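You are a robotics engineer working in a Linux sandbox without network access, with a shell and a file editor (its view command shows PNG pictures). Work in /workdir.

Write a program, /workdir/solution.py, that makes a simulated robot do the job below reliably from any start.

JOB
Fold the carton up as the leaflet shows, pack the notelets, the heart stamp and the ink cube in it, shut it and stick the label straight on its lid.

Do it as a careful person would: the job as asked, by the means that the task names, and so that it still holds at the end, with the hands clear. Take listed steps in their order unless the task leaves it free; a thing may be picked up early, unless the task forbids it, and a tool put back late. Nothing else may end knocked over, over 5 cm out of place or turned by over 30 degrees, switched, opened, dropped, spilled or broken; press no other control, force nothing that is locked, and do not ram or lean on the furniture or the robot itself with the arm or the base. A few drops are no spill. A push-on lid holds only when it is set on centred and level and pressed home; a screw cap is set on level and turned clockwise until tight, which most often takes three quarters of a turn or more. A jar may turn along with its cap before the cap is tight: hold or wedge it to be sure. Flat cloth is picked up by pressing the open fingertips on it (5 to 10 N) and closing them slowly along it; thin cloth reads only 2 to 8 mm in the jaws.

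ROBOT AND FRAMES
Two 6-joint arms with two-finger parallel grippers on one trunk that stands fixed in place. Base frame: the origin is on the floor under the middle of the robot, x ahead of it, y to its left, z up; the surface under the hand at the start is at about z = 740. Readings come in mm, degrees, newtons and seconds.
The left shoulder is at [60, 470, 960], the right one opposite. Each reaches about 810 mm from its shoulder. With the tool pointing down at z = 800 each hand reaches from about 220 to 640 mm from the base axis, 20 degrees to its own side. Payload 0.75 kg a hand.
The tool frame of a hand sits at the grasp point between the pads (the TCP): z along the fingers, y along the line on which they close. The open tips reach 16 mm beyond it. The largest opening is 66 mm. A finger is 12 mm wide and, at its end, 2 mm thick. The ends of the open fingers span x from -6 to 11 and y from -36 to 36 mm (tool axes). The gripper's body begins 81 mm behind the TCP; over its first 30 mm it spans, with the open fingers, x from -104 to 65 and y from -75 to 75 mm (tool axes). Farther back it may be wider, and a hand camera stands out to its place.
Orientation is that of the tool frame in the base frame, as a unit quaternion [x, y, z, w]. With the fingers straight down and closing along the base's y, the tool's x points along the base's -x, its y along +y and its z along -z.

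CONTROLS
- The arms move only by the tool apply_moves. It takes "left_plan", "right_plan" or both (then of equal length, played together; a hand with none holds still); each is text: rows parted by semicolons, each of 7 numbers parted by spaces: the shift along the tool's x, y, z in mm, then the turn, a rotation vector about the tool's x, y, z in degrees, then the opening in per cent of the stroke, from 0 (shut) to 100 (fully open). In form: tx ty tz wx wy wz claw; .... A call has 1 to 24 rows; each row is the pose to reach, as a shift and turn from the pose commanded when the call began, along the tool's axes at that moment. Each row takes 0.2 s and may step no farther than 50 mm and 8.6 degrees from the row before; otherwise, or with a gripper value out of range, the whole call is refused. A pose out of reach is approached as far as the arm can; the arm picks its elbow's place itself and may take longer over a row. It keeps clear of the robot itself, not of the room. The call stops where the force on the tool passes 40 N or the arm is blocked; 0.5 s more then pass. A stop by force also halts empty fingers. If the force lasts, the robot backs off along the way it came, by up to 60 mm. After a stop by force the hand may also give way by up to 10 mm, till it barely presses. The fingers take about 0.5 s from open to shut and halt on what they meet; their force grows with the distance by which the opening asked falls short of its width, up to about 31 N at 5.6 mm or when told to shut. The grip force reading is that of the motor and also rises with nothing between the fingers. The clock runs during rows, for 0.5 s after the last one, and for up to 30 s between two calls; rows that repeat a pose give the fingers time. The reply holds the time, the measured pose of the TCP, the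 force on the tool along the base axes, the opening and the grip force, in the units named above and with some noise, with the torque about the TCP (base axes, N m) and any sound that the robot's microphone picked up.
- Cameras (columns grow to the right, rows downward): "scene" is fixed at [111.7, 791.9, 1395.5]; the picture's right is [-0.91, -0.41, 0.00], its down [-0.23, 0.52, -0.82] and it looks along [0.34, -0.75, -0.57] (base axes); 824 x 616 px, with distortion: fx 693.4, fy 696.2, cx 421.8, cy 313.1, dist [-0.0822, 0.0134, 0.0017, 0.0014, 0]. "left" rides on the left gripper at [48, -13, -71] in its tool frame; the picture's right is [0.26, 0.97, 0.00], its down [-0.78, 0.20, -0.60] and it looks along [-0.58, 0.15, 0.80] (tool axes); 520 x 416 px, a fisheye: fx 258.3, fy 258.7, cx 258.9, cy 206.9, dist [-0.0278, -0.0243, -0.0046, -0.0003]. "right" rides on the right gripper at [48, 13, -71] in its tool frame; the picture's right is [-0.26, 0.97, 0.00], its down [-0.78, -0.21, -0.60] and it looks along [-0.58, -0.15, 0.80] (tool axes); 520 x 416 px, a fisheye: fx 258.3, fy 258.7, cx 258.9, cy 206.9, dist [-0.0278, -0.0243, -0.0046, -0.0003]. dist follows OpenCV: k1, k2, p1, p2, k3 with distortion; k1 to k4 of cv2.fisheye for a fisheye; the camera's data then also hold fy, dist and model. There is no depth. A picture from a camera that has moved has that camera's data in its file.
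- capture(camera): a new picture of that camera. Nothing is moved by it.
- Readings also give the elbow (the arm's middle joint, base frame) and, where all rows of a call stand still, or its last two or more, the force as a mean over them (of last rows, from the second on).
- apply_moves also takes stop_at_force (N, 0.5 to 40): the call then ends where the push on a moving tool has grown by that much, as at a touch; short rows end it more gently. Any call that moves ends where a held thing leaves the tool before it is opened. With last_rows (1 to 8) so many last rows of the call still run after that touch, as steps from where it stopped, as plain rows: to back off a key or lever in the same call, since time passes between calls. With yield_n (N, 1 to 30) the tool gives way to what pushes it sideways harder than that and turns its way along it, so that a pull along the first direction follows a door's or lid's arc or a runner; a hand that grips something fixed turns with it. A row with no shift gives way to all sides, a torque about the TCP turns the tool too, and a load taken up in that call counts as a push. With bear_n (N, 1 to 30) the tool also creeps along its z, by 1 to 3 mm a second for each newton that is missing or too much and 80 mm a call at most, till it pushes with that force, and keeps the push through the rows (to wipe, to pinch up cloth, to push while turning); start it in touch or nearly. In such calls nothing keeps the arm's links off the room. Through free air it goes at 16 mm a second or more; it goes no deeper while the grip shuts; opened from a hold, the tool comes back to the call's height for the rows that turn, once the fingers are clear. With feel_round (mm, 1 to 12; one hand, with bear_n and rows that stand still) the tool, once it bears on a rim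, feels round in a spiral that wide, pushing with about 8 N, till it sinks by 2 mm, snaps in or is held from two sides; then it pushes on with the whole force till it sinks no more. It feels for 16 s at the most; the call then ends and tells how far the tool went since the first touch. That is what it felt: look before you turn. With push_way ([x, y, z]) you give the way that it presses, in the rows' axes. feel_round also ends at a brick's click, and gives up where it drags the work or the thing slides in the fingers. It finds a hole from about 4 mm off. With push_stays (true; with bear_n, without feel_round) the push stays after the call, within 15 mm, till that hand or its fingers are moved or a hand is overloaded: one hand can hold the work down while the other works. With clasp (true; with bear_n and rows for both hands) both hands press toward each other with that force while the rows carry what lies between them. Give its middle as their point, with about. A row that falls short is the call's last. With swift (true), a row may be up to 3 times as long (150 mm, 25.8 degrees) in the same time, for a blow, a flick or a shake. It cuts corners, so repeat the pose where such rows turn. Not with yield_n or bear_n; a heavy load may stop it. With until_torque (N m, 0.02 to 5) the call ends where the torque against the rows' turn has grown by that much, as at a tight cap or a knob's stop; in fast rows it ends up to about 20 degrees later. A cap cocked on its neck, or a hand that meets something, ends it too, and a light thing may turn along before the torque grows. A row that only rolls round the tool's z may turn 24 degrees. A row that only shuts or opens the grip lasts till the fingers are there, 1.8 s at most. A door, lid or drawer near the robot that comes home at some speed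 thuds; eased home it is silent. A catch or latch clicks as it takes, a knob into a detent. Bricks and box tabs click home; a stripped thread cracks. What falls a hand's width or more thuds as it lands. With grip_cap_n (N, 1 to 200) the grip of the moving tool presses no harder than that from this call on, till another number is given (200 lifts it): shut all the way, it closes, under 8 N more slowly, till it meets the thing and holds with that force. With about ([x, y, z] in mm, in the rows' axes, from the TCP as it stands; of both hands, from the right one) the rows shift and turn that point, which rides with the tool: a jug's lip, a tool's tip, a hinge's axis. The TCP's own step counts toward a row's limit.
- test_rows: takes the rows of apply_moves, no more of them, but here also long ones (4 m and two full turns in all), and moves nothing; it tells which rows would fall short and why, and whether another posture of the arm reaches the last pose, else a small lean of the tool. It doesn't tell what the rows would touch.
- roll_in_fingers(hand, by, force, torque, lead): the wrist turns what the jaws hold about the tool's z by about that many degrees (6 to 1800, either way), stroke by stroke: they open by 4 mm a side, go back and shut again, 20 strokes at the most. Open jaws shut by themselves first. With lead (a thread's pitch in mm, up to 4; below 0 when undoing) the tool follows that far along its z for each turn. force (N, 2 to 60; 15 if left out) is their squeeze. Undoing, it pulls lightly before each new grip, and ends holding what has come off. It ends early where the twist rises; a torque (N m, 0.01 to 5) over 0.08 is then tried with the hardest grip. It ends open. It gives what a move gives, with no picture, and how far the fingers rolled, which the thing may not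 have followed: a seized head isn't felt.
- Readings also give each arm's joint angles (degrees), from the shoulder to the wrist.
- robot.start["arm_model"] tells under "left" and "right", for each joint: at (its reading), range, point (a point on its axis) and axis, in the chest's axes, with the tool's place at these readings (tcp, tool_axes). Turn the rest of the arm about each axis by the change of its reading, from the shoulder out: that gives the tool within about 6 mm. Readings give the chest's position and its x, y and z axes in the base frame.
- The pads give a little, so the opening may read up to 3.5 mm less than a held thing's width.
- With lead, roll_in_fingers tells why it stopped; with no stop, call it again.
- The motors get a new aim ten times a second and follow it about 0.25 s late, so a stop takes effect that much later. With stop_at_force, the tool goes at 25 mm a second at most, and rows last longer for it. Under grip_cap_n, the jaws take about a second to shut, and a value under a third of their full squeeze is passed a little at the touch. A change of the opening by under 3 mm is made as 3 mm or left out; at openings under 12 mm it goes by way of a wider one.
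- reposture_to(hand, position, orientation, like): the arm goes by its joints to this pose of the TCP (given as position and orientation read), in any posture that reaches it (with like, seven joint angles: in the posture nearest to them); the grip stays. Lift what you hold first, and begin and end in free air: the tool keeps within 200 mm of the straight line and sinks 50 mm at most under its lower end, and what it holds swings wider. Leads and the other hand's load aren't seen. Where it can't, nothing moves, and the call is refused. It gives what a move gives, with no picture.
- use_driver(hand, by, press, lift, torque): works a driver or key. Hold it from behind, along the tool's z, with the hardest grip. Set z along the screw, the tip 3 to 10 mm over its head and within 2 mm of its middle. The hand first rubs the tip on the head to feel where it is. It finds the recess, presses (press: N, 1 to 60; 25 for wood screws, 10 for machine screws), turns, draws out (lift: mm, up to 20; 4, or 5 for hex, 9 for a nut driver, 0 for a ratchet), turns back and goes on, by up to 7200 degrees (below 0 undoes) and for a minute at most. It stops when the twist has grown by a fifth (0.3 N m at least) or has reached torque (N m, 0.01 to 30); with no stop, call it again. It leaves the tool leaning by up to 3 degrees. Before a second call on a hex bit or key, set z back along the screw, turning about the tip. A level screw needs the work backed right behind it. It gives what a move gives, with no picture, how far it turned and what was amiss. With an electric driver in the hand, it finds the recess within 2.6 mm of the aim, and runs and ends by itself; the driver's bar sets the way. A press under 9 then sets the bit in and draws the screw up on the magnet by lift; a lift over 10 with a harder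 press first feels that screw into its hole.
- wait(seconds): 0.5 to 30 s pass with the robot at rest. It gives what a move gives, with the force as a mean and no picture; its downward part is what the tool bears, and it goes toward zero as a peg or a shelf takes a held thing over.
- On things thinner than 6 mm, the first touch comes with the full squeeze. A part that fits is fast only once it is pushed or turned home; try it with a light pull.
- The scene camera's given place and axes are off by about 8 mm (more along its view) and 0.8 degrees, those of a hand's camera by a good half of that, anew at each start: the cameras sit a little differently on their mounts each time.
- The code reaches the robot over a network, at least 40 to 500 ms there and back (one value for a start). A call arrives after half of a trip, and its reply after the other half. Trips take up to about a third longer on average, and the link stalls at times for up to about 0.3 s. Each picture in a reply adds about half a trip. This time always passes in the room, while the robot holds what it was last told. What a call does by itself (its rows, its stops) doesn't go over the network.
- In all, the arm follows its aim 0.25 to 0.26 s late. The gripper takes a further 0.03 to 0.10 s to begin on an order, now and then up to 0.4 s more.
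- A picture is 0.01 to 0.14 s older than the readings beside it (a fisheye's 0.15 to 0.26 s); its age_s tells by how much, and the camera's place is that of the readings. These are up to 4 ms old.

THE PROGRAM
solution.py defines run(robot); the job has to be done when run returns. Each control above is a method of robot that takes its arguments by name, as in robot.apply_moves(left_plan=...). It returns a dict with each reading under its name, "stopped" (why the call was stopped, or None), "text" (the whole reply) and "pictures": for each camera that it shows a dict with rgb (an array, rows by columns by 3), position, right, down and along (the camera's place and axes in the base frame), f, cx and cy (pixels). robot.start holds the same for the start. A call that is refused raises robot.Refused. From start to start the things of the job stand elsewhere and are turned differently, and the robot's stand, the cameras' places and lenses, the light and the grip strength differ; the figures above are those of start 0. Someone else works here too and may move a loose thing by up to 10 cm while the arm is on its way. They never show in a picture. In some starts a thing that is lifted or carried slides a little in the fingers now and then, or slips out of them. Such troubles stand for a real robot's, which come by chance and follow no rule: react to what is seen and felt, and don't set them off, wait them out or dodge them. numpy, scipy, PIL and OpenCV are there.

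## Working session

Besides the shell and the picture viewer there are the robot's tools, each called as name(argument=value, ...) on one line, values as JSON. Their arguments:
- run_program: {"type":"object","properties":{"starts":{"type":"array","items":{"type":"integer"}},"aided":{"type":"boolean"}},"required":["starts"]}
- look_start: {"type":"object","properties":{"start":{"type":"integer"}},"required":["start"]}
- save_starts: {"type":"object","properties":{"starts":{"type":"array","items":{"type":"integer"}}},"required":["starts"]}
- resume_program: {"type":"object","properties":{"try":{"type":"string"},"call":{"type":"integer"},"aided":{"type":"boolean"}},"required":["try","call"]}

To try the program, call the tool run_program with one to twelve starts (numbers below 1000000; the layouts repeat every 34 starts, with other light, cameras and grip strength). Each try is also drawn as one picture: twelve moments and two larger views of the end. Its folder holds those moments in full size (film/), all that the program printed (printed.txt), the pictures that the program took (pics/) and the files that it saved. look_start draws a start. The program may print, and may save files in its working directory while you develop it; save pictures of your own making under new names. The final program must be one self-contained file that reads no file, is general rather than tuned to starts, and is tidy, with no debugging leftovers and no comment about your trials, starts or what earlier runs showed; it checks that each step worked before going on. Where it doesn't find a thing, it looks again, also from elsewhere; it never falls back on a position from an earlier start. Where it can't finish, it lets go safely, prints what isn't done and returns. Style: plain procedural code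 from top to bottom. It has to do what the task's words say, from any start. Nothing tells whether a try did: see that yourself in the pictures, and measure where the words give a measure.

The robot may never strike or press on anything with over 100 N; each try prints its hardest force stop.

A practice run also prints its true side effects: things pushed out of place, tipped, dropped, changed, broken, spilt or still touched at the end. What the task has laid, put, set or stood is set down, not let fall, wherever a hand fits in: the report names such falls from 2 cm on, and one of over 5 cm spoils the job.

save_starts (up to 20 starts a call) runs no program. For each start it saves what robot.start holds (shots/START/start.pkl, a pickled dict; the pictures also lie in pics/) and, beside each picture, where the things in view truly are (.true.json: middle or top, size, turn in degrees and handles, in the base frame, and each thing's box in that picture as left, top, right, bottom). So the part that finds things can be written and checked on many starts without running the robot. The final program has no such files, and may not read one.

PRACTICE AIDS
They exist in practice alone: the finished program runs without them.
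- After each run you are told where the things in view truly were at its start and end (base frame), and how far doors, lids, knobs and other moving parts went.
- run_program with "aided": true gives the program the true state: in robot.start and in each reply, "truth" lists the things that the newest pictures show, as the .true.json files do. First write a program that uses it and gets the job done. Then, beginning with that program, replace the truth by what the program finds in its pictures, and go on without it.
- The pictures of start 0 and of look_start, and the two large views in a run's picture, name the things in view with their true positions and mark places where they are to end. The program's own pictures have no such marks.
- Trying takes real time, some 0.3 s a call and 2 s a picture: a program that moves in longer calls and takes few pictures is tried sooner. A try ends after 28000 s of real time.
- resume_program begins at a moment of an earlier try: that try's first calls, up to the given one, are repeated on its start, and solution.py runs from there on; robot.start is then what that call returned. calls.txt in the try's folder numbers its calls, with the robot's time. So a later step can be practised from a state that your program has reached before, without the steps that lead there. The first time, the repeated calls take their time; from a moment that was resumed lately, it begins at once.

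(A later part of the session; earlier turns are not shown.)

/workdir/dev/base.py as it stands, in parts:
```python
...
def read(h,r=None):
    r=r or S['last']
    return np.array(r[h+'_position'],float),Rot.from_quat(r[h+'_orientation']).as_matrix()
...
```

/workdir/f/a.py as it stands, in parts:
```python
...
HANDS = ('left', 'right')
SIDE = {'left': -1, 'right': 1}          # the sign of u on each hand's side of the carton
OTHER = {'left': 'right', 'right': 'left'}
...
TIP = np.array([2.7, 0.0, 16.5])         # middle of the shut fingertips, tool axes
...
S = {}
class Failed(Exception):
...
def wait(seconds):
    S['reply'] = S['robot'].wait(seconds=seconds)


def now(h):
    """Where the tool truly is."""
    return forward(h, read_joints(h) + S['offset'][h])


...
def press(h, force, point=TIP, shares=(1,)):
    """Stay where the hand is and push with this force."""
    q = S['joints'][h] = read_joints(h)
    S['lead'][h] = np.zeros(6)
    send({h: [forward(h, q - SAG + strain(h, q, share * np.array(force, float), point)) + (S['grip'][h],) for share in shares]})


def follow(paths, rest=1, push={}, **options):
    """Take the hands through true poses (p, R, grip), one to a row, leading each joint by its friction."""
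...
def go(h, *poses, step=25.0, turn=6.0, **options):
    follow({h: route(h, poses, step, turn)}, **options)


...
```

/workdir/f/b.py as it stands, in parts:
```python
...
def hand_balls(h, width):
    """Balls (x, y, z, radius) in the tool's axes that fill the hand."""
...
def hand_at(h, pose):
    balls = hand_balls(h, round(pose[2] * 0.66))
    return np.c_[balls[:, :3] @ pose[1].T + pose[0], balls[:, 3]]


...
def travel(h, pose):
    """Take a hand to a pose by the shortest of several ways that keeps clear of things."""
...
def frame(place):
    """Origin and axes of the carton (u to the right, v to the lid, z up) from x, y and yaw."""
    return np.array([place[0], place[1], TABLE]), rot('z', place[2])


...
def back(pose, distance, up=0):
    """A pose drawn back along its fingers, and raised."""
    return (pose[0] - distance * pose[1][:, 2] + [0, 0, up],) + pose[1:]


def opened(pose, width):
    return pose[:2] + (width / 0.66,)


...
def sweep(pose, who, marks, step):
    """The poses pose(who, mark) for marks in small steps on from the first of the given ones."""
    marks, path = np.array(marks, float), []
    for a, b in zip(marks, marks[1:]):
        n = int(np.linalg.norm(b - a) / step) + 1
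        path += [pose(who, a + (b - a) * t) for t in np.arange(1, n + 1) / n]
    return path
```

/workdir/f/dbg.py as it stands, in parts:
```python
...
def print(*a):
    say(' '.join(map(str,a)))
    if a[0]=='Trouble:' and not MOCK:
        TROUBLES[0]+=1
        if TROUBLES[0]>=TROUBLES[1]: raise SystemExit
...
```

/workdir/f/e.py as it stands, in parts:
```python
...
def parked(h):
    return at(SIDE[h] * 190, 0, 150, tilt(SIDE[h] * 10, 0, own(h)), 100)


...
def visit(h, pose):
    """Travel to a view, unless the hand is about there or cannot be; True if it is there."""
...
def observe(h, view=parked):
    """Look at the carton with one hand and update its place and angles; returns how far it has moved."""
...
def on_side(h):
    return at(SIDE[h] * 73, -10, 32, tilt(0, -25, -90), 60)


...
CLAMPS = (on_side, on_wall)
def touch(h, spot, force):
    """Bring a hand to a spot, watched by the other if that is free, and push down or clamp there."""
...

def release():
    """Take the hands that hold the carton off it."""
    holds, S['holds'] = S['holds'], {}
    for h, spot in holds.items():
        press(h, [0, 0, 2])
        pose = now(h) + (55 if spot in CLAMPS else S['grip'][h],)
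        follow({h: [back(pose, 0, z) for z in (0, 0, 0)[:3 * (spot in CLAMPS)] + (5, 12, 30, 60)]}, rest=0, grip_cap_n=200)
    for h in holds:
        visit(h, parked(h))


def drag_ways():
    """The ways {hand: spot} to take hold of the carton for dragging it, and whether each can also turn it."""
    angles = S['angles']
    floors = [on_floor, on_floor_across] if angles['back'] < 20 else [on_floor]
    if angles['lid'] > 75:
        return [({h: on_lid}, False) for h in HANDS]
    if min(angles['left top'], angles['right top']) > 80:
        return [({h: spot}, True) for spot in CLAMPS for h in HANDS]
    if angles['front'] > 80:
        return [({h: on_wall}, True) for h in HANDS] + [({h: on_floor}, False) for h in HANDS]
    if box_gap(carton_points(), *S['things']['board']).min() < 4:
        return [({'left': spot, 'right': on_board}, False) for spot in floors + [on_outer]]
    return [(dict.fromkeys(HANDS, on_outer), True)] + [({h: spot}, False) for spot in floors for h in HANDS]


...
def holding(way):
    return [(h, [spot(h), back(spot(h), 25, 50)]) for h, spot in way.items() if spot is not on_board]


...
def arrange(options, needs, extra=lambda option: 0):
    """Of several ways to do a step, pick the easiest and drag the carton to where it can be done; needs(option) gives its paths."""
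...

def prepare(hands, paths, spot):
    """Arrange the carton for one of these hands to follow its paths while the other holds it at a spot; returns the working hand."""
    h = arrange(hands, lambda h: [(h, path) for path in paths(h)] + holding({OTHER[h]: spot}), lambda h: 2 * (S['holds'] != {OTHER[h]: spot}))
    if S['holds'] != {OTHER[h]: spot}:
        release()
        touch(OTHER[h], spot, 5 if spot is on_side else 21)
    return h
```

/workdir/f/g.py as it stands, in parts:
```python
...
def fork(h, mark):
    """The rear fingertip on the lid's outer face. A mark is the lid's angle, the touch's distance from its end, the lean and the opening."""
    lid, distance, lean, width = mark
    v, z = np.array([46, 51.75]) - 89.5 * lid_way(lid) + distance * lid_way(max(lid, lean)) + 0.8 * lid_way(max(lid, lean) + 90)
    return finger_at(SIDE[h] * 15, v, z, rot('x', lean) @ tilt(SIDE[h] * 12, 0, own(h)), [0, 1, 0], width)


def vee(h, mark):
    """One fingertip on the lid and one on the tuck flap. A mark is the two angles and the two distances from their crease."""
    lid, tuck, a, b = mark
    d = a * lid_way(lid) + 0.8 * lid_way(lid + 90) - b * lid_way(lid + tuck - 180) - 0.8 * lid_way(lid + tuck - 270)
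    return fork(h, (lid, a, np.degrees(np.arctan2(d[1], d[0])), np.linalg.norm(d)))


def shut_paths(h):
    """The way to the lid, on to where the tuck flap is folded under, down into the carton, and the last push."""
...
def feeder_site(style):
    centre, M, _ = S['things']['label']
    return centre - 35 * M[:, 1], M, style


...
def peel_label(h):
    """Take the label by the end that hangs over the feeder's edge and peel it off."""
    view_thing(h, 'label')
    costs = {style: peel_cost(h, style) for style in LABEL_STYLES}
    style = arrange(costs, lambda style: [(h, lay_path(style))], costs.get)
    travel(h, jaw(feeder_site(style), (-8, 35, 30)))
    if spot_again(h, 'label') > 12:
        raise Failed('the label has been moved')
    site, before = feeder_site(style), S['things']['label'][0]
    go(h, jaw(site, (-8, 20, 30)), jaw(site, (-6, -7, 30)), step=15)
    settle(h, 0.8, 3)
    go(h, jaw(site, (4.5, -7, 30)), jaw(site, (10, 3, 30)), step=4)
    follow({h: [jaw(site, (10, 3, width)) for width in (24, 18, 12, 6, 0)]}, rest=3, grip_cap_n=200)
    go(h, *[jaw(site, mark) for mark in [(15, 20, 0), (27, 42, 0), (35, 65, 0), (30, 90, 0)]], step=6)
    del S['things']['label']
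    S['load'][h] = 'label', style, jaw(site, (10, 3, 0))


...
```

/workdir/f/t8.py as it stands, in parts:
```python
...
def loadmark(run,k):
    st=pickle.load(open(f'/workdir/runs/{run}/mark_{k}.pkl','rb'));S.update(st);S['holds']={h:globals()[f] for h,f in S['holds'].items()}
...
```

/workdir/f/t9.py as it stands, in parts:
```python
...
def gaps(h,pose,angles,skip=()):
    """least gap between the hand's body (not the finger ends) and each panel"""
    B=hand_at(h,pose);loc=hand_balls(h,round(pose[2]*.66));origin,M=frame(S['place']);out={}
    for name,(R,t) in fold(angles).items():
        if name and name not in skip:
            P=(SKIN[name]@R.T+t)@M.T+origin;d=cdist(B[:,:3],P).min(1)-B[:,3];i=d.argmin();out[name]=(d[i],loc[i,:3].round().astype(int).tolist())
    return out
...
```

```bash
cd /workdir/f; cat t9.py t10.py t8.py off.py; cat ../dev/mock.py | head -120
```

```text
exec(open('t8.py').read().split("if __name__")[0])
def gaps(h,pose,angles,skip=()):
    """least gap between the hand's body (not the finger ends) and each panel"""
    B=hand_at(h,pose);loc=hand_balls(h,round(pose[2]*.66));origin,M=frame(S['place']);out={}
    for name,(R,t) in fold(angles).items():
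        if name and name not in skip:
            P=(SKIN[name]@R.T+t)@M.T+origin;d=cdist(B[:,:3],P).min(1)-B[:,3];i=d.argmin();out[name]=(d[i],loc[i,:3].round().astype(int).tolist())
    return out
def show(h,grip,marks,base,n=3):
    marks=np.array(marks,float)
    for a,b in zip(marks,marks[1:]):
        for t in np.arange(n+1)/n:
            m=a+(b-a)*t;ang={**base,**dict(zip(chain(grip[1]),m))};pose=clamped(grip,m)
            g=gaps(h,pose,ang,(grip[1],));o=OTHER[h];A=hand_at(h,pose);Bb=hand_at(o,HOLD(o))
            print(m.round(),' '.join('%s %.0f%s'%(k,v[0],v[1]) for k,v in g.items() if v[0]<12),'other %.0f'%(cdist(A[:,:3],Bb[:,:3])-A[:,3:]-Bb[:,3]).min())
if __name__=='__main__':
    loadmark('066_start45',5);HOLD=on_flap
    base=dict(front=90,back=89,lid=-30,**{h+' back ear':-30 for h in HANDS},**{h+' front ear':-17 for h in HANDS})
    S['angles'].update(base)
    grip,marks=flap_plan('left','left front ear');show('left',grip,marks[:3],base,5)
    print()
    show('left',grip,[(90,-17,-83),(90,45,-97),(90,100,-102),(90,150,-90)],base,4)
exec(open("t9.py").read().rsplit("if __name__",1)[0])
loadmark('066_start45',5);HOLD=on_flap;h='left'
def B(**k):
    base=dict.fromkeys(NAMES[1:],0.);
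    for key,v in k.items():
        key=key.replace('_',' ')
        for n in ([key] if key in base else [s+' '+key for s in HANDS]): base[n]=v
    S['angles']=base;return dict(base)
base=B(front=90,back=89,lid=-26,back_ear=-30,front_ear=-17)
grip,marks=flap_plan(h,'left front ear');show(h,grip,[(90,-17,-83),(90,45,-87),(90,75,-95),(90,110,-95),(90,150,-84)],base,2)
print('back ear');base=B(front=90,back=89,lid=-28,back_ear=-30,front_ear=85);grip,marks=flap_plan(h,'left back ear');show(h,grip,marks[:3],base,4)
print('back');base=B(front=72,back=50);grip,marks=back_plan(h);show(h,grip,marks[:4],base,2)
print('wall');base=B();grip,marks,_=wall_plan(h,'back');show(h,grip,marks[:4],base,1)
base=B(back=55);grip,marks,_=wall_plan(h,'front');show(h,grip,marks[:4],base,1)
HOLD=on_base;print('side');base=B(front=90,back=89,lid=-28,back_ear=85,front_ear=85);grip,marks,_=side_plan(h);show(h,grip,marks[:3],base,2)
HOLD=on_side;print('wing');base=B(front=90,back=89,lid=-32,back_ear=90,front_ear=90,outer=90,top=90,inner=90);grip,marks=flap_plan(h,'left wing');show(h,grip,marks[:3],base,3)
print('tuck');base=B(front=90,back=89,lid=-32,back_ear=90,front_ear=90,outer=90,top=90,inner=90,wing=85);grip,marks=flap_plan(h,'tuck');show(h,grip,marks[:3],base,3)
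def pose_gaps(tag,h,poses,angles):
    for pose in poses:
        g=gaps(h,pose,angles);o=OTHER[h];A=hand_at(h,pose);Bb=hand_at(o,HOLD(o))
        print(tag,' '.join('%s %.0f%s'%(k,v[0],v[1]) for k,v in g.items() if v[0]<12 and v[1][2]<-5),'other %.0f'%(cdist(A[:,:3],Bb[:,:3])-A[:,3:]-Bb[:,3]).min())
pose_gaps('on_side',h,[on_side(h),on_wall(h)],{**base,'tuck':62})
HOLD=on_base;base=B(front=90,back=89,lid=-28,back_ear=85,front_ear=85,outer=45);pose_gaps('base/floor/wall',h,[on_base(h),on_floor(h),on_wall(h)],base)
pose_gaps('roll',h,roll_path(h)[::3]+[at(-69.5,0,21,tilt(0,-8,-90),20)],B(front=90,back=89,lid=-28,back_ear=85,front_ear=85))
HOLD=on_flap;pose_gaps('front',h,sweep(on_front,h,[[50],[153]],30),B(back=89,lid=-28))
exec(open('off.py').read());exec(open('e.py').read());exec(open('g.py').read())
def loadmark(run,k):
    st=pickle.load(open(f'/workdir/runs/{run}/mark_{k}.pkl','rb'));S.update(st);S['holds']={h:globals()[f] for h,f in S['holds'].items()}
def jpath(h,path):
    q=postures(h,*path[0][:2])[0]
    for p,R,g in path:
        q2,miss=next_joints(h,p,R,q+S['offset'][h]);q2-=S['offset'][h];print(q2,'miss %.1f'%miss,'step %.0f'%abs(q2-q).max(),postures(h,p,R)[0]);q=q2
if __name__=='__main__':
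    loadmark('066_start45',5);print(S['model']['left']['range'].T,S['offset'],S['place'])
    grip,marks=flap_plan('left','left front ear')
    jpath('left',sweep(clamped,grip,marks[:-1],7))
import pickle,glob,time,sys
exec(''.join(open('/workdir/f/'+f).read() for f in ('a.py','b.py','c.py','d.py')))
np.set_printoptions(precision=1,suppress=True,linewidth=220)
def draw(pic,place,angles,k=2):
    im=cv2.resize(pic['rgb'][...,::-1],None,fx=k,fy=k,interpolation=cv2.INTER_CUBIC)
    i,P,px,n,off,st=find_edges(pic,place,angles,3,np.ones(len(NAMES),bool))
    for p,o,s in zip(px,off,st): cv2.circle(im,tuple(int(round(v)) for v in (p+.5)*k-.5),1,(0,255,0) if s>.5 and abs(o)<2 else (255,0,0),-1)
    return im
def sheet(ims,cols):
    ims=list(ims)+[ims[0]*0]*(-len(ims)%cols)
    cv2.imwrite('/tmp/m.png',np.vstack([np.hstack(ims[i:i+cols]) for i in range(0,len(ims),cols)]))
STARTS=[26,22,31,8,3,13,30,18,5,21,7,19]
def load(n,run='063'):
    d=pickle.load(open(f'/workdir/runs/{run}_start{n}/survey.pkl','rb'));S.update(d['S']);P={}
    for p in d['pics']:
        p['pose']=camera_pose(p['hand'],p['q']);P[p['hand'][0]+p['tag']]=shade(p)
    return P,d['truth']
"""kinematic stand-in for the robot: catches code errors and reach problems"""
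import sys,pickle,json,glob,os,importlib.util,numpy as np
from scipy.spatial.transform import Rotation as Rot
class Refused(Exception): pass
class Mock:
    Refused=Refused
    def __init__(s,n,mod):
        s.start=pickle.load(open(f'/workdir/shots/{n}/start.pkl','rb'));s.mod=mod
        T={}
        for f in glob.glob(f'/workdir/shots/{n}/pics/*.true.json'):
            j=json.load(open(f));j=j['things'] if isinstance(j,dict) and 'things' in j else j
            for t in j: T[t['name']]=t
        s.truth=list(T.values());s.start['truth']=s.truth
        s.state={k:v for k,v in s.start.items() if k not in('pictures','arm_model')};s.t=0;s.calls=0;s.margin={}
    def reply(s):
        s.calls+=1
        return dict(s.state,stopped=None,text='',truth=s.truth,time=s.t)
    def apply_moves(s,**kw):
        n=0
        for h in('left','right'):
            if h+'_plan' not in kw: continue
            rows=np.array([[float(v) for v in r.split()] for r in kw[h+'_plan'].split(';')]);n=len(rows)
            assert 1<=n<=24
            p0=np.array(s.state[h+'_position']);R0=Rot.from_quat(s.state[h+'_orientation']);pp,RR=p0,R0
            q=np.array(s.state[h+'_joint angles'])[s.mod.JOINTS]
            for r in rows:
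                p=p0+R0.apply(r[:3]);R=R0*Rot.from_rotvec(r[3:6],degrees=True)
                if np.linalg.norm(p-pp)>50.01 or np.degrees((RR.inv()*R).magnitude())>8.6: raise Refused('step')
                assert 0<=r[6]<=100
                pp,RR=p,R;q,miss=s.mod.inverse(h,p,R.as_matrix(),q)
            s.state[h+'_position']=list(p);s.state[h+'_orientation']=list(R.as_quat());s.state[h+'_width']=r[6]*.66
            s.state[h+'_joint angles']=list(np.insert(q,2,0))
        s.t+=n*.2+.8
        return s.reply()
    def reposture_to(s,**kw): return s.reply()
    def wait(s,seconds): s.t+=seconds;return s.reply()
    def capture(s,camera):
        pic=dict(s.start['pictures'][camera])
        if camera!='scene':
            c,Rc=s.mod.S['given mount'][camera];p=np.array(s.state[camera+'_position']);R=Rot.from_quat(s.state[camera+'_orientation']).as_matrix()
            pic['position']=list(p+R@c);pic['right'],pic['down'],pic['along']=[list(v) for v in (R@Rc).T]
        s.t+=.4;s.calls+=1
        return dict(pictures={camera:pic},truth=s.truth)
if __name__=='__main__':
    os.makedirs('/tmp/mock',exist_ok=True);os.chdir('/tmp/mock')
    for n in sys.argv[1:]:
        spec=importlib.util.spec_from_file_location('sol','/workdir/solution.py');mod=importlib.util.module_from_spec(spec);spec.loader.exec_module(mod)
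        mod.MOCK=True;mod.strain=lambda *a:0;mod.STICK=mod.STICK*0;mod.SAG=mod.SAG*0
        m=Mock(n,mod);mod.run(m);print('start',n,'time %.0f calls %d'%(m.t,m.calls))
```

```bash
cd /workdir; sed -n 40,110p dev/prim3.py; sed -n 455,500p f/old/g.py; cat f/fake.py f/allmock
```

```text
                take=(foot+[0,0,12]-Rp@PADS,Rp,100)
                qs=[posture(h,*p[:2]) for p in (take,back(take,0,50),put,back(put,60))]
                if any(q is None for q in qs): continue
                score=min(spare(h,qs[0],100,tree),spare(h,qs[2],put[2],tree),9)+min(min(margin(h,q) for q in qs),15)/5-abs(qs[0]-qs[2]).max()/100
                if score>best[0]: best=(score,take,put,turn,lean,az)
    _,take,put=best[:3];print(name,best[0],best[3:],'room',spare(h,posture(h,*put[:2]),put[2],tree))
    travel(h,back(take,0,45));snap(h);go(h,take,step=15,rest=1);settle(h,1.5,2)
    go(h,take[:2]+(0,),rest=4,grip_cap_n=16);tell('taken');S['load'][h]=30
    go(h,back(take,0,45)[:2],rest=0);travel(h,back(put,62)[:2]);settle(h,1,3);snap(h);tell('above');clear(h,put,'put')
    go(h,put[:2],step=12,rest=1);snap(h);tell('down')
    go(h,put,rest=2,grip_cap_n=200);S['load'][h]=0;go(h,back(put,65),step=15,rest=0);snap(h);tell('packed')
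    o,M=frame(S['place']);f,y=true_item(name);print('   in box',M.T@(f-o),y-S['place'][2])
    S['things'][name]=box_points(o+M@[*slot,size[2]/2+CARD],size,S['place'][2],6)
def spare(h,q,grip,tree):
    b=body(h,q,grip);return (tree.query(b[:,:3])[0]-b[:,3]).min()
def way(a): return np.array([np.sin(np.radians(a)),-np.cos(np.radians(a))])
def fork(h,lid,a,lean,w,u=15,side=12):
    s=SIDE[h];ridge=np.array([46,50.75])-89.5*way(lid);tip=ridge+a*way(max(lid,lean))+.8*way(max(lid,lean)+90)
    R=rot('x',lean)@tilt(s*side,0,own(h))
    return at(s*u,tip[0],tip[1]+1,R,w/.66,pad(R,[0,1,0],w))
def vee(h,lid,tuck,a,b,**kw):
    d=a*way(lid)+.8*way(lid+90)-b*way(lid+tuck-180)-.8*way(lid+tuck-270)
    return fork(h,lid,a,np.degrees(np.arctan2(d[1],d[0])),np.linalg.norm(d),**kw)
def sweep(make,marks,n=6):
    M=np.array(marks,float);return [make(*(a+t*(b-a))) for a,b in zip(M,M[1:]) for t in np.arange(1,n+1)/n]
def shut(h):
    o=OTHER[h];A=S['angles'];grip_side(o);l=A['lid']
    def st(tag,**a): A.update(a);clear(h,aim(h),tag,['lid']);snap(h);tell(tag)
    P=fork(h,l,16,2,66);P=(P[0]+vec(0,9,0),)+P[1:]
    travel(h,back(P,0,65));go(h,P,step=18,rest=0);st('behind')
    F=lambda *a:fork(h,*a);V=lambda *a:vee(h,*a)
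    follow({h:sweep(F,[(l,16,2,66),(-12,16,0,66),(16,12,-12,66),(16,12,-31,66)],4)},rest=0);st('16',lid=16)
    follow({h:[F(16,12,-31,36)]*2+sweep(V,[(16,60,12,29),(17,95,20,27),(18,126,28,27)],4)},rest=1);st('vee',lid=18,tuck=126)
    ungrip(o,50,60);travel(o,park(o));snap(o);st('alone')
    follow({h:sweep(V,[(18,126,28,27),(42,126,28,27)],5)},rest=0);snap(o);st('42',lid=42)
    follow({h:sweep(V,[(42,126,28,27),(60,124,29,26)],4)},rest=0);snap(o);st('60',lid=60,tuck=124)
    follow({h:sweep(V,[(60,124,29,26),(67,118,31,25),(73,108,34,21)],3)},rest=0);snap(o);st('73',lid=73,tuck=108)
    follow({h:sweep(F,[(73,34,20,34),(76,35,18,50)],3)+sweep(F,[(76,35,18,50),(91,35,15,50)],5)},rest=2,push={h:([0,0,-6],TIP)});snap(o);st('90',lid=90,tuck=90)
    wait(3);unhold(h,60);wait(2);snap(o);st('free')
    """One fingertip on the lid and one on the tuck flap. A mark is the two angles and the two distances from their crease."""
    lid, tuck, a, b = mark
    d = a * lid_way(lid) + 0.8 * lid_way(lid + 90) - b * lid_way(lid + tuck - 180) - 0.8 * lid_way(lid + tuck - 270)
    return fork(h, (lid, a, np.degrees(np.arctan2(d[1], d[0])), np.linalg.norm(d)))


def shut_paths(h):
    """The way to behind the lid, on to where the tuck flap is folded under, down into the carton, and the last push."""
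    lid = min(S['angles']['lid'], -14)
    p, R, grip = fork(h, (lid, 16, 2, 66))
    start = (p + frame(S['place'])[1] @ [0, 9, 0], R, grip)
    return [[back(start, 0, 65), start],
            sweep(fork, h, [(lid, 16, 2, 66), (-12, 16, 0, 66), (16, 12, -12, 66), (16, 12, -31, 66)], 6.5) + [fork(h, (16, 12, -31, 36))] * 2
            + sweep(vee, h, [(16, 60, 12, 29), (17, 95, 20, 27), (18, 126, 28, 27)], 9.5),
            sweep(vee, h, [(18, 126, 28, 27), (42, 126, 28, 27), (60, 124, 29, 26), (67, 118, 31, 25), (73, 108, 34, 21)], 4.5),
            sweep(fork, h, [(73, 34, 20, 34), (76, 35, 18, 50)], 6) + sweep(fork, h, [(76, 35, 18, 50), (91, 35, 15, 50)], 3.2)]


def shut_lid():
    if S['angles']['lid'] < 20:
        h = prepare(HANDS, lambda h: [sum(shut_paths(h), [])[::2]], on_side)
        S['unsure'] = {'lid': (-55, 0), 'tuck': (35, 90)}
        observe(h)
        behind, under, down, home = shut_paths(h)
        travel(h, behind[0])
        go(h, behind[1], step=18, rest=0)
        follow({h: under})
        S['angles'].update(lid=18, tuck=126)
        release()
        follow({h: down}, rest=0)
        follow({h: home}, rest=2, push={h: ([0, 0, -6], TIP)})
        wait(3)
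        S['angles'].update(lid=90, tuck=90)
        press(h, [0, 0, 2])
        follow({h: [back(now(h), 0, z) + (S['grip'][h],) for z in (5, 12, 30, 60)]}, rest=0)
    S['unsure'] = {'lid': (25, 92)}
    for h in HANDS:
        observe(h)
        if S['angles']['lid'] > 77:
            S['angles'].update(lid=90, tuck=90)
            return
    raise Failed('the lid does not stay shut')


# ---------------------------------------------------------------- the label

def survey():
    n=int(sys.argv[1]);T=pickle.load(open('/workdir/dev/truth.pkl','rb'))[n];f='/workdir/runs/063_start%d/survey.pkl'%n
    for h in HANDS: travel(h,view_pose(h,ASIDE))
    c=T['carton'];S['place']=np.r_[c['centre'][:2],c['yaw']]
    if os.path.exists(f):
        d=pickle.load(open(f,'rb'));keep=S['offset'],S['mount'];S['offset'],S['mount']=d['S']['offset'],d['S']['mount'];pics=[]
        for p in d['pics'][:8]: p['pose']=camera_pose(p['hand'],p['q']);pics.append(shade(p))
        S['offset'],S['mount']=keep;map_table(pics)
    else:
        P=np.array([T[k]['centre'][:2] for k in('notelets','heart stamp','ink cube')]);d=P[2]-P[0]
        S['things']['board']=box((*P.mean(0),720),np.degrees(np.arctan2(d[1],d[0]))+90,(140,300,52))
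        x=carton_points()[:,0].max()+25;S['table edge']=min(c['centre'][0]-85,250)
        S['things']['leaflet']=box(np.r_[x,0,TABLE]+rot('z',-90)@rot('x',54)@[0,150,-27],-90,(430,360,60),54)
    S['angles']={k:np.float64(v) for k,v in S['angles'].items()}
    for k in SIZE: S['things'][k]=box(T[k]['centre'],T[k]['yaw'],SIZE[k])
    l=T['label'];S['things']['feeder']=box(np.r_[l['centre'][:2],TABLE+37.5]+rot('z',l['yaw'])@[0,48,0],l['yaw'],FEEDER)
    print('   views',len(take_views(LOW_VIEWS,np.clip(S['place'][0],320,400),np.clip(S['place'][1],-80,80))))
def look(h): wait(.5);S['robot'].capture(camera=h);return {}
def spot_again(h,name): look(h);return 0
def still_held(h,name): pass
def opening(h):
    f=sys._getframe(1)
    return {'pinch':56,'touch':5,'take':SIZE.get(f.f_locals.get('name'),[0])[0]}.get(f.f_code.co_name,S['reply'][h+'_width'])
_latch=latch
def latch(h): _latch(h);S['clicked']=True
cd /workdir/f; for n in ${@:-$(seq 0 33)}; do echo $n; done | xargs -P2 -I{} sh -c 'OMP_NUM_THREADS=1 OPENBLAS_NUM_THREADS=1 python3 ../dev/mock.py {} > /tmp/mock_{}.txt 2>&1'
python3 - ${@:-$(seq 0 33)} <<'P'
import sys,re
for n in sys.argv[1:]:
    L=open(f'/tmp/mock_{n}.txt').read().splitlines();out=[];k=0
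    for l in L:
        if l.startswith('#'):
            k=int(l.split()[0][1:])+1;c=int(re.search(r'cost (\S+)',l)[1].replace('inf','999'))
            if c>5 and k<16 or c>5 and k==20: out.append('#%d:%d'%(k-1,c))
        elif 'TRAVEL' in l: out.append('#%d T%s'%(k,re.sub('[a-z]{4,} ?','',l[10:]).replace(' ','/')))
        elif 'Trouble' in l and (not out or l[9:40] not in out[-1]): out.append('#%d %s'%(k,l[9:90]))
        elif 'Error' in l or 'could not' in l: out.append(l)
    print(n,'drags',sum('drag ' in l for l in L),L[-1].split('time')[-1],' '.join(out)[:400])
P
```

```bash
cd /workdir/f; cat > t12.py <<'E'
exec(open("t9.py").read().rsplit("if __name__",1)[0])
loadmark('066_start65',19);S['place']=np.array([339,31,-73.]);print({k:round(v) for k,v in S['angles'].items()})
h='left';o='right';P=shut_paths(h)
hold=on_side(o)
for tag,pose,ang in [('start',P[0][1],{}),('mid',P[1][8],dict(lid=10)),('end',P[1][-1],dict(lid=18,tuck=126)),('cut',P[1][23],dict(lid=13,tuck=113))]+[('down%d'%i,p,{}) for i,p in enumerate(P[2][::3])]:
    A=hand_at(h,pose)
    for up in (0,30,60):
        Bp=back(opened(hold,36),0,up);Bb=hand_at(o,Bp);D=cdist(A[:,:3],Bb[:,:3])-A[:,3:]-Bb[:,3];i,j=np.unravel_index(D.argmin(),D.shape)
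        g=gaps(o,Bp,{**S['angles'],**ang})
        print(tag,up,'hands %.0f'%D.min(),hand_balls(h,round(pose[2]*.66))[i],hand_balls(o,36)[j],' '.join('%s %.0f'%(k,v[0]) for k,v in g.items() if v[0]<10))
print(len(P[1]))
E
python3 t12.py
```

```text
{'front': 92, 'back': 90, 'lid': -42, 'tuck': 66, 'left front ear': 84, 'left back ear': 82, 'left outer': 89, 'left top': 85, 'left inner': 91, 'left wing': 86, 'right front ear': 83, 'right back ear': 82, 'right outer': 88, 'right top': 84, 'right inner': 89, 'right wing': 85}Traceback (most recent call last):
  File "/workdir/f/t12.py", line 5, in <module>
    for tag,pose,ang in [('start',P[0][1],{}),('mid',P[1][8],dict(lid=10)),('end',P[1][-1],dict(lid=18,tuck=126)),('cut',P[1][23],dict(lid=13,tuck=113))]+[('down%d'%i,p,{}) for i,p in enumerate(P[2][::3])]:
                                                                                                                         ~~~~^^^^
IndexError: list index out of range
```

```bash
cd /workdir/f; sed -i "s/P\[1\]\[23\]/P[1][-2]/" t12.py; python3 t12.py; grep -n "" /workdir/runs/066_start65/calls.txt | sed -n 745,757p | cut -c1-1500
```

```text
{'front': 92, 'back': 90, 'lid': -42, 'tuck': 66, 'left front ear': 84, 'left back ear': 82, 'left outer': 89, 'left top': 85, 'left inner': 91, 'left wing': 86, 'right front ear': 83, 'right back ear': 82, 'right outer': 88, 'right top': 84, 'right inner': 89, 'right wing': 85}
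start 0 hands 43 [ -82.    0. -122.   28.] [ -82.    0. -122.   28.] front 8
start 30 hands 28 [ -82.    0. -122.   28.] [ -82.    0. -122.   28.] 
start 60 hands 22 [ -82.    0. -122.   28.] [ -82.    0. -122.   28.] 
mid 0 hands 9 [ -1.4 -34.5  14.5   1.5] [-14.  60. -97.  16.] front 8
mid 30 hands 9 [ -3.9 -39.8 -20.5   6.8] [-14.  60. -97.  16.] 
mid 60 hands -7 [ -82.    0. -122.   28.] [ -82.    0. -122.   28.] tuck 6
end 0 hands 30 [ -82.    0. -122.   28.] [ -82.    0. -122.   28.] front 8
end 30 hands 7 [ -82.    0. -122.   28.] [ -82.    0. -122.   28.] tuck 7
end 60 hands -6 [ -82.    0. -122.   28.] [ -82.    0. -122.   28.] tuck 4
cut 0 hands 30 [ -3.3 -19.9 -11.5   5.4] [-14.  60. -97.  16.] front 8
cut 30 hands 9 [ -82.    0. -122.   28.] [ -82.    0. -122.   28.] tuck 7
cut 60 hands -5 [ -82.    0. -122.   28.] [ -82.    0. -122.   28.] tuck 4
down0 0 hands 24 [ -82.    0. -122.   28.] [ -82.    0. -122.   28.] front 8
down0 30 hands -0 [ -82.    0. -122.   28.] [ -82.    0. -122.   28.] 
down0 60 hands -15 [ -82.    0. -122.   28.] [ -82.    0. -122.   28.] 
down1 0 hands 11 [ -4.6 -21.2 -30.5   8.2] [-14.  60. -97.  16.] front 8
down1 30 hands -5 [ -82.    0. -122.   28.] [ -82.    0. -122.   28.] 
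down1 60 hands -15 [ -82.    0. -122.   28.] [ -82.    0. -122.   28.] 
down2 0 hands -1 [ -82.    0. -122.   28.] [   0.    0. -200.   32.] front 8
down2 30 hands -11 [ -82.    0. -122.   28.] [   0.    0. -170.   32.] 
down2 60 hands -19 [ -82.    0. -122.   28.] [   0.    0. -140.   32.] 
down3 0 hands -20 [ -82.    0. -122.   28.] [   0.    0. -170.   32.] front 8
down3 30 hands -23 [ -82.    0. -122.   28.] [   0.    0. -170.   32.] 
down3 60 hands -23 [ -82.    0. -122.   28.] [   0.    0. -140.   32.] 
down4 0 hands -25 [ -82.    0. -122.   28.] [   0.    0. -170.   32.] front 8
down4 30 hands -23 [ -82.    0. -122.   28.] [   0.    0. -140.   32.] 
down4 60 hands -17 [ -82.    0. -122.   28.] [   0.    0. -112.   32.] 
down5 0 hands -25 [ -82.    0. -122.   28.] [   0.    0. -170.   32.] front 8
down5 30 hands -26 [ -82.    0. -122.   28.] [   0.    0. -140.   32.] 
down5 60 hands -24 [ -82.    0. -122.   28.] [ 14.  36. -97.  16.] 
23
745:745 1307.2 s capture
746:746 1309.6 s apply_moves
747:747 1311.0 s apply_moves
748:748 1317.1 s apply_moves
749:749 1317.9 s apply_moves
750:750 1318.7 s apply_moves
751:751 1320.7 s apply_moves
752:752 1325.7 s apply_moves
753:753 1326.5 s reposture_to
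754:754 1331.0 s apply_moves
755:755 1333.6 s apply_moves
756:756 1337.2 s wait
757:757 1338.0 s apply_moves
```

```bash
cd /workdir/f; python3 - <<'E'
import re
e=open('e.py').read()
old=e[e.index("def release():"):e.index("def drag_ways():")]
new='''def release():
    """Take the hands that hold the carton off it."""
    holds, S['holds'] = S['holds'], {}
    for h, spot in holds.items():
        press(h, [0, 0, 2])
        pose = now(h) + (55 if spot in CLAMPS else S['grip'][h],)
        if spot in CLAMPS:
            path = [back(pose, distance) for distance in (0, 0, 0, 8, 18, 32, 45)]
            path += [(path[-1][0] + SIDE[h] * aside * frame(S['place'])[1][:, 0],) + pose[1:] for aside in (15, 35)]
        else:
            path = [back(pose, 0, z) for z in (5, 12, 30, 60)]
        follow({h: path}, rest=0, grip_cap_n=200)
    for h in holds:
        visit(h, parked(h))


'''
e=e.replace(old,new)
old=e[e.index("def prepare("):]
new='''def prepare(hands, paths, spot):
    """Arrange the carton for one of these hands to follow its paths while the other holds it at a spot, if any; returns the working hand."""
    holds = {h: {OTHER[h]: spot} if spot else {} for h in hands}
    h = arrange(hands, lambda h: [(h, path) for path in paths(h)] + holding(holds[h]), lambda h: 2 * (S['holds'] != holds[h]))
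    if S['holds'] != holds[h]:
        release()
        if spot:
            touch(OTHER[h], spot, 5 if spot is on_side else 21)
    return h
'''
e=e.replace(old,new)
open('e.py','w').write(e)
g=open('g.py').read()
old=g[g.index("def shut_paths(h):"):g.index("# ---------------------------------------------------------------- the label")]
new='''def shut_paths(h):
    """The way to the lid, on to where the tuck flap is folded under, down into the carton, and the last push."""
    lid = S['angles']['lid']
    if lid < 15:
        lid, first = min(lid, -14), 16
        p, R, grip = fork(h, (lid, 16, 2, 66))
        start = (p + frame(S['place'])[1] @ [0, 9, 0], R, grip)
        under = sweep(fork, h, [(lid, 16, 2, 66), (-12, 16, 0, 66), (16, 12, -12, 66), (16, 12, -31, 66)], 6.5) + [fork(h, (16, 12, -31, 36))] * 2
    else:
        first = min(lid, 60)
        start = opened(vee(h, (first, 60, 12, 29)), 46)
        under = [vee(h, (first, 60, 12, 29))] * 3
    down = [(min(first + 2, 42), 126, 28, 27), (42, 126, 28, 27), (60, 124, 29, 26), (67, 118, 31, 25), (73, 108, 34, 21)]
    return [[back(start, 0, 65), start], under + sweep(vee, h, [(first, 60, 12, 29), (down[0][0] - 1, 95, 20, 27), down[0]], 9.5),
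            sweep(vee, h, down, 4.5),
            sweep(fork, h, [(73, 34, 20, 34), (76, 35, 18, 50)], 6) + sweep(fork, h, [(76, 35, 18, 50), (91, 35, 15, 50)], 3.2)]


def shut_lid():
    """Fold the tuck flap under between the fingers, lead it in behind the front wall and press the lid down."""
    for _ in range(4):
        lid = S['angles']['lid']
        if lid > 77:
            S['angles'].update(lid=90, tuck=90)
            return
        S['angles']['tuck'], S['unsure'] = 62, {'lid': (lid - 15, lid + 15)}
        h = prepare(HANDS, lambda h: [sum(shut_paths(h), [])[::2]], on_side if lid < 15 else None)
        observe(h)
        behind, under, down, home = shut_paths(h)
        S['unsure'] = {'lid': (-55, 92)}
        travel(h, behind[0])
        go(h, behind[1], step=18, rest=0)
        follow({h: under})
        S['angles'].update(lid=18, tuck=126)
        release()
        follow({h: down}, rest=0)
        follow({h: home}, rest=2, push={h: ([0, 0, -6], TIP)})
        wait(3)
        S['angles'].update(lid=90, tuck=90)
        press(h, [0, 0, 2])
        follow({h: [back(now(h), 0, z) + (S['grip'][h],) for z in (5, 12, 30, 60)]}, rest=0)
        observe(h)
    raise Failed('the lid does not stay shut')


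'''
g=g.replace(old,new)
g=g.replace("site, before = feeder_site(style), S['things']['label'][0]","site = feeder_site(style)")
open('g.py','w').write(g)
E
./b; time ./allmock 31 11
```

```text
31 drags 12  1259 calls 748 
11 drags 7  1118 calls 663 
real	0m47.513s
user	1m2.121s
sys	0m0.440s
```

```bash
cd /workdir/f; ./b "TROUBLES[1]=2;RESUME=('066_start65',19)"
```

```text
(no output)
```

resume_program(try="066_start65", call=735, aided=true)

```text
start 65: the program ran to its end; ended at 1524 s after 131 calls; force stops 0; side effects: stationery box lid is still touched; stationery box flap is still touched; picture: runs/067_start65/film.png
truly, at the start (base frame, mm): carton middle [363.0, 65.0, 741.0], turned -106.0 degrees; notelets middle [319.0, -191.0, 756.0], turned -67.0 degrees; carton inside top [367.0, 64.0, 742.0], turned -106.0 degrees; heart stamp middle [408.0, -171.0, 758.0], turned -78.0 degrees; ink cube middle [479.0, -131.0, 757.0], turned -65.0 degrees; label middle [402.0, 399.0, 815.0], turned -60.0 degrees; gift box parts board middle [400.0, -164.0, 744.0], turned -71.0 degrees; carton left outer wall middle [390.0, 163.0, 741.0], turned to -0.0 degrees (shut 90.0, open 0.0); carton left wall top middle [397.0, 189.0, 741.0], turned to -0.0 degrees (shut 90.0, open 0.0); carton left inner wall middle [405.0, 215.0, 741.0], turned to -0.0 degrees (shut 90.0, open 0.0); carton left front ear middle [321.0, 173.0, 741.0], turned to -0.0 degrees (shut 90.0, open 0.0); carton right inner wall middle [322.0, -84.0, 741.0], turned to -0.0 degrees (shut 90.0, open 0.0); carton left back ear middle [455.0, 136.0, 741.0], turned to 0.0 degrees (shut 90.0, open 0.0); carton right wall top middle [329.0, -58.0, 741.0], turned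 to -0.0 degrees (shut 90.0, open 0.0); carton front wall middle [295.0, 84.0, 741.0], turned to -0.0 degrees (shut 90.0, open 0.0); carton right back ear middle [405.0, -43.0, 741.0], turned to 0.0 degrees (shut 90.0, open 0.0)
truly, at the end (base frame, mm): carton middle [432.0, 36.0, 741.0], turned -80.0 degrees; label middle [402.0, 399.0, 815.0], turned -60.0 degrees; carton tuck flap middle [371.0, 25.0, 779.0], turned to 41.1 degrees (shut 90.0, open 0.0); carton right wall top middle [445.0, -37.0, 791.0], turned to 87.6 degrees (shut 90.0, open 0.0); carton front wall middle [387.0, 28.0, 766.0], turned to 91.6 degrees (shut 90.0, open 0.0); carton right inner wall middle [444.0, -34.0, 767.0], turned to 91.6 degrees (shut 90.0, open 0.0); carton right outer wall middle [445.0, -39.0, 766.0], turned to 89.5 degrees (shut 90.0, open 0.0); carton lid middle [432.0, 35.0, 792.0], turned to 87.3 degrees (shut 90.0, open 0.0); carton back wall middle [477.0, 43.0, 766.0], turned to 91.6 degrees (shut 90.0, open 0.0); carton left lid wing middle [419.0, 102.0, 774.0], turned to 88.7 degrees (shut 90.0, open 0.0); carton left wall top middle [419.0, 108.0, 791.0], turned to 84.9 degrees (shut 90.0, open 0.0); carton left inner wall middle [420.0, 105.0, 767.0], turned to 94.3 degrees (shut 90.0, open 0.0); carton left outer wall middle [419.0, 110.0, 766.0], turned to 89.5 degrees (shut 90.0, open 0.0); gift box parts board middle [400.0, -164.0, 743.0], turned -71.0 degrees; gift box leaflet middle [697.0, 33.0, 873.0], turned -95.0 degrees; label feeder middle [443.0, 423.0, 777.0], turned -60.0 degrees
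truly, parts that move: carton left outer wall turns from 90 (shut) to 0 (open) degrees: -0 at the start, -11.8 to 90.5 on the way, 89.5 at the end; carton left wall top turns from 90 (shut) to 0 (open) degrees: -0 at the start, -2.3 to 88.6 on the way, 84.9 at the end; carton left inner wall turns from 90 (shut) to 0 (open) degrees: -0 at the start, -0 to 107.1 on the way, 94.3 at the end; carton left front ear turns from 90 (shut) to 0 (open) degrees: -0 at the start, -38.2 to 146.3 on the way, 89.4 at the end; carton right inner wall turns from 90 (shut) to 0 (open) degrees: -0 at the start, -0 to 108.6 on the way, 91.6 at the end; carton left back ear turns from 90 (shut) to 0 (open) degrees: 0 at the start, -42.6 to 148.7 on the way, 89.4 at the end; carton right wall top turns from 90 (shut) to 0 (open) degrees: -0 at the start, -1.1 to 102.7 on the way, 87.6 at the end; carton front wall turns from 90 (shut) to 0 (open) degrees: -0 at the start, -0.1 to 156.3 on the way, 91.6 at the end
#19 shut_lid call 735 t 0
 [739] l q0.85 [339  28 -72] e[-1.9  0.2 -0. ] li -41/-41
 [745] l q0.87 [340  31 -73] e[-1.3 -0.1 -0.6] li -41/-41
   NOTE 750 stopped stopped in row 2 (left hand): the held thing left the tool; the commanded pose is now the measured one
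   NOTE 750 stopped in row 2 (left hand) the held thing left the tool; the commanded pose is now the measured one
 [762] l q0.66 [352  33 -69] e[-1.1  0.  -0.3] li 53/nan
 [764] l q0.78 [351  33 -70] e[-2.  0. -1.] li 53/nan lo 97/90
 [775] l q0.63 [368  37 -74] e[-1.3  0.6 -0.4] li 56/nan lfe 82/89 lo 97/90
 [778] l q0.66 [368  37 -74] e[-0.7  0.6 -0.3] li 54/nan lo 97/90
 [795] l q0.21 [359  32 -79] e[-23.   -4.8   0. ] li 34/55 tu 87/52
 [804] l q0.54 [373  35 -80] e[-8.5 -1.7 -0.5] li 45/55 tu 62/52
 [821] l q0.63 [373  35 -83] e[-19.   -2.3  -0. ] li 34/55 tu 87/51 ro 82/90
Trouble: the lid does not stay shut
 [833] l q0.66 [373  35 -82] e[-18.7  -2.3   0.6] li 31/55 tu 85/51
 [836] l q0.59 [393  37 -83] e[ 1.   0.3 -0.3] li 51/55 tu 59/51 lo 97/90
 [853] l q0.65 [396  37 -87] e[-12.7   1.1   0.8] li 13/55 tu 90/52 rfe 82/89 ro 79/90
   TRAVEL right spare -2 first 132 last -3
 [863] l q0.79 [397  38 -89] e[-11.8   1.4  -0.2] fr 80/91 li 15/55 tu 62/52 rfe 82/89 ro 79/90
Trouble: the side wall is not between the fingers
end call 866 t 1524
```

```bash
cd /workdir/runs/067_start65; cut -c1-230 log.txt | sed -n 10,62p
```

```text
   744 ['look', 'look', 'wait'] r[72.9 -8.6 35.1] e[0.5 0.2 0. ] w5.7 g18 f[1. 3. 4.] rt=88 ri=92 ro=90 rfe=89 rbe=89 fr=90 rw=84 ba=89 li=-41
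 [745] l q0.87 [340  31 -73] e[-1.3 -0.1 -0.6] li -41/-41
   746 ['shut_lid', 'travel'] r[75.7 -9.1 35.1] e[0.5 0.1 0. ] w5.7 g18 f[1. 2. 4.] rt=88 ri=92 ro=90 rfe=89 rbe=89 tu=63 fr=90 rw=84 ba=89 li=-41
   747 ['shut_lid', 'go'] r[75.8 -9.1 35.1] e[0.6 0.1 0. ] w5.7 g18 f[1. 2. 4.] rt=88 ri=92 ro=90 rfe=89 tu=63 li=-41 rbe=89 lw=84 fr=90 rw=84
   748 ['shut_lid'] r[76.2 -9.  34.7] e[ 0.9  0.2 -0.4] w5.7 g18 f[-0.  1.  4.] rt=88 tu=104 ri=92 ro=90 rfe=89 rw=84 rbe=89 li=17 lw=84 fr=90
   749 ['shut_lid', 'release', 'press'] r[76.4 -9.1 34.8] e[ 0.2 -0.   0.1] w5.7 g18 f[-3. -6. -3.] rt=88 tu=105 ri=92 ro=90 rfe=89 rw=84 rbe=89 li=17 lw=84 fr=90
   750 ['shut_lid', 'release'] r[78.4 -7.9 34.8] e[-33.4  20.2 -40.8] w36.9 g0 f[ 2.  2. -0.] rt=88 rfe=89 tu=106 ri=92 ro=89 li=18 rw=84 rbe=89 lw=84 fr=90
   NOTE 750 stopped stopped in row 2 (left hand): the held thing left the tool; the commanded pose is now the measured one
   NOTE 750 stopped in row 2 (left hand) the held thing left the tool; the commanded pose is now the measured one
   751 ['shut_lid', 'release'] r[109.4 -24.2  86.6] e[-2.4  3.9 11.1] w36.9 g0 f[ 5.  8. -3.] tu=101 li=20 rw=84 lw=84 rt=88 rfe=89 ro=89 ri=92 lt=85 rbe=89
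   752 ['release', 'visit', 'travel']  tu=100 li=20 lw=84 rw=84 lt=85 ba=90 li=94 lo=90 rt=88 fr=90
   753 ['release', 'visit', 'travel']  tu=100 li=20 lw=84 rw=84 lt=85 ba=90 li=94 lo=90 rt=88 fr=90
   754 ['shut_lid'] l[ -7.8 -23.5  74.3] e[ 7.2 -0.1 11.4] w34.2 g0 f[-1.  1. -0.] tu=75 li=66 fr=90 lw=88 lt=85 lfe=89 li=94 lo=90 rw=88 rt=88
   755 ['shut_lid'] l[-12.6 -32.6  50.3] e[2.4 0.1 5.2] w50.5 g0 f[-0.  2.  4.] tu=61 fr=90 li=85 lfe=89 lw=89 lt=85 li=94 lo=90 lbe=89 rw=89
   756 ['shut_lid', 'wait'] l[-12.6 -32.6  49.9] e[2.4 0.1 4.8] w50.5 g0 f[-2.  2.  4.] tu=59 fr=90 li=85 lfe=89 lw=89 lt=85 li=94 lo=90 lbe=89 rw=89
   757 ['shut_lid', 'press'] l[ -9.9 -31.1  54.5] e[2.7 1.4 4.6] w50.5 g0 f[ 0. -2. -4.] tu=59 fr=90 li=81 lw=88 lfe=89 lt=85 li=94 lo=90 rw=88 rfe=89
   758 ['shut_lid']  tu=60 li=51 lw=88 fr=90 lt=85 rw=88 lfe=89 rt=88 li=94 lo=90
   759 ['observe', 'visit', 'travel']  rw=88 lw=88 rt=88 lt=85 ro=90 rfe=89 ri=92 lo=90 li=94
   760 ['observe', 'visit', 'travel']  rw=88 rt=88 lw=88 lt=85 ro=90 rfe=89 ri=92 lo=90 li=94
   761 ['look', 'look', 'wait']  rw=88 rt=88 lw=88 lt=85 ro=90 rfe=89 ri=92 lo=90 li=94
 [762] l q0.66 [352  33 -69] e[-1.1  0.  -0.3] li 53/nan
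   763 ['look', 'look', 'wait']  rw=88 rt=88 lw=88 lt=85 ro=90 rfe=89 ri=92 lo=90 li=94
 [764] l q0.78 [351  33 -70] e[-2.  0. -1.] li 53/nan lo 97/90
   765 ['shut_lid', 'travel']  tu=60 li=51 lw=88 lt=85 rw=88 fr=90 rt=88 lfe=89 li=94
   766 ['shut_lid', 'go'] l[-15.5 -36.9  99.2] e[-0.5 -3.3  1.5] w46.0 g0 f[ 0. -1.  3.] tu=60 li=51 lw=88 fr=90 lt=85 lfe=89 rw=88 li=94 lo=90 rt=88
   767 ['shut_lid'] l[-15.6  -8.   93.8] e[-0.6 -0.6 -1.2] w25.5 g0 f[-1. -0.  3.] tu=64 li=58 lw=88 fr=90 lt=85 lfe=89 li=94 rw=88 lo=90 rt=88
   768 ['shut_lid'] l[-14.4 -24.2  62.3] e[ 0.6 -0.8 -0.5] w34.2 g0 f[-0. -2. -4.] tu=64 fr=90 li=78 lw=88 lfe=89 lt=85 li=94 lo=90 rw=88 rfe=89
   769 ['shut_lid'] l[-17.4 -32.5  46.7] e[-2.4  0.1  1.6] w50.5 g2 f[-4.  6. 17.] tu=40 fr=92 li=88 lfe=89 lw=89 lt=85 li=94 lo=90 rfe=89 rw=89
   770 ['shut_lid', 'wait'] l[-16.9 -32.4  46.7] e[-1.9  0.2  1.6] w50.5 g2 f[-4.  4. 15.] tu=38 fr=92 li=88 lfe=89 lw=89 lt=85 li=94 lo=90 rfe=89 rw=89
   771 ['shut_lid', 'press'] l[-16.4 -32.3  47. ] e[0.4 0.2 0.3] w50.2 g0 f[ 0. -2.  0.] tu=39 fr=92 li=87 lfe=89 lw=89 lt=85 li=94 lo=90 rfe=89 rw=89
   772 ['shut_lid']  tu=51 li=55 lw=88 fr=91 lt=85 rw=88 lfe=89 li=94 lo=90 rt=88
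   773 ['observe', 'visit', 'travel']  rw=88 rt=88 lw=88 lt=85 ro=90 rfe=89 ri=92 lo=90 lfe=89
   774 ['look', 'look', 'wait']  rw=88 rt=88 lw=88 lt=85 ro=90 rfe=89 ri=92 lo=90 lfe=89
 [775] l q0.63 [368  37 -74] e[-1.3  0.6 -0.4] li 56/nan lfe 82/89 lo 97/90
   776 ['observe', 'visit', 'travel']  rw=88 lw=88 rt=88 lt=85 ro=90 lo=90 rfe=89 ri=92 li=94
   777 ['look', 'look', 'wait']  rw=88 lw=88 rt=88 lt=85 ro=90 lo=90 rfe=89 ri=92 li=94
 [778] l q0.66 [368  37 -74] e[-0.7  0.6 -0.3] li 54/nan lo 97/90
   779 ['shut_lid', 'travel']  tu=51 li=55 lw=88 lt=85 rw=88 fr=91 rt=88 lfe=89 li=94
   780 ['shut_lid', 'go'] l[-15.6 -37.3  95.3] e[-0.6 -2.8 -0.7] w46.0 g0 f[ 1. -1.  4.] tu=52 li=55 lw=88 fr=91 lt=85 lfe=89 rw=88 li=94 lo=90 rt=88
   781 ['shut_lid'] l[-14.8  -9.1  94.6] e[ 0.2 -1.7 -0.4] w26.2 g0 f[ 1. -1.  3.] tu=57 li=61 lw=88 lt=85 fr=91 lfe=89 li=94 rw=88 lo=90 rt=88
   782 ['shut_lid'] l[-12.4 -22.6  63.7] e[2.6 0.8 0.9] w35.0 g0 f[-4.  7.  3.] tu=61 li=76 fr=91 lw=88 lt=85 lfe=89 li=94 lo=90 rw=88 rt=88
   783 ['shut_lid'] l[-14.7 -31.7  47.2] e[0.3 1.  2.1] w50.5 g1 f[-6.  9. 13.] tu=44 fr=92 li=87 lfe=89 lw=89 lt=85 li=94 lo=90 rfe=89 rw=89
   784 ['shut_lid', 'wait'] l[-14.3 -31.6  47.1] e[0.7 1.1 2. ] w50.2 g1 f[-5.  9. 12.] tu=42 fr=92 li=87 lfe=89 lw=89 lt=85 li=94 lo=90 rfe=89 rw=89
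   785 ['shut_lid', 'press'] l[-14.2 -31.5  47.3] e[0.1 0.1 0.2] w50.2 g0 f[-1. -1.  1.] tu=42 fr=92 li=87 lfe=89 lw=89 lt=85 li=94 lo=90 rfe=89 rw=89
   786 ['shut_lid']  tu=52 li=55 lw=88 fr=91 lt=85 rw=88 lfe=89 li=94 lo=90 rt=88
   787 ['observe', 'visit', 'travel']  rw=88 rt=88 lw=88 lt=85 ro=90 rfe=89 ri=92 lo=90 lfe=89
   788 ['look', 'look', 'wait']  rw=88 rt=88 lw=88 lt=85 ro=90 rfe=89 ri=92 lo=90 lfe=89
   790 ['observe', 'visit', 'travel']  lw=88 lt=85 lfe=89 lo=90 li=94 tu=52 rw=88 rt=88 lbe=89
   791 ['look', 'look', 'wait']  lw=88 lt=85 lfe=89 lo=90 li=94 tu=52 rw=88 rt=88 lbe=89
   793 ['observe', 'visit', 'travel']  rw=88 rt=88 ro=90 rfe=89 ri=92 rbe=89 tu=52 li=55 fr=91
   794 ['look', 'look', 'wait']  rw=88 rt=88 ro=90 rfe=89 ri=92 rbe=89 tu=52 li=55 fr=91
 [795] l q0.21 [359  32 -79] e[-23.   -4.8   0. ] li 34/55 tu 87/52
   796 ['observe', 'visit', 'travel']  rw=88 rt=88 lw=88 lt=85 ro=90 rfe=89 ri=92 lo=90 lfe=89
```

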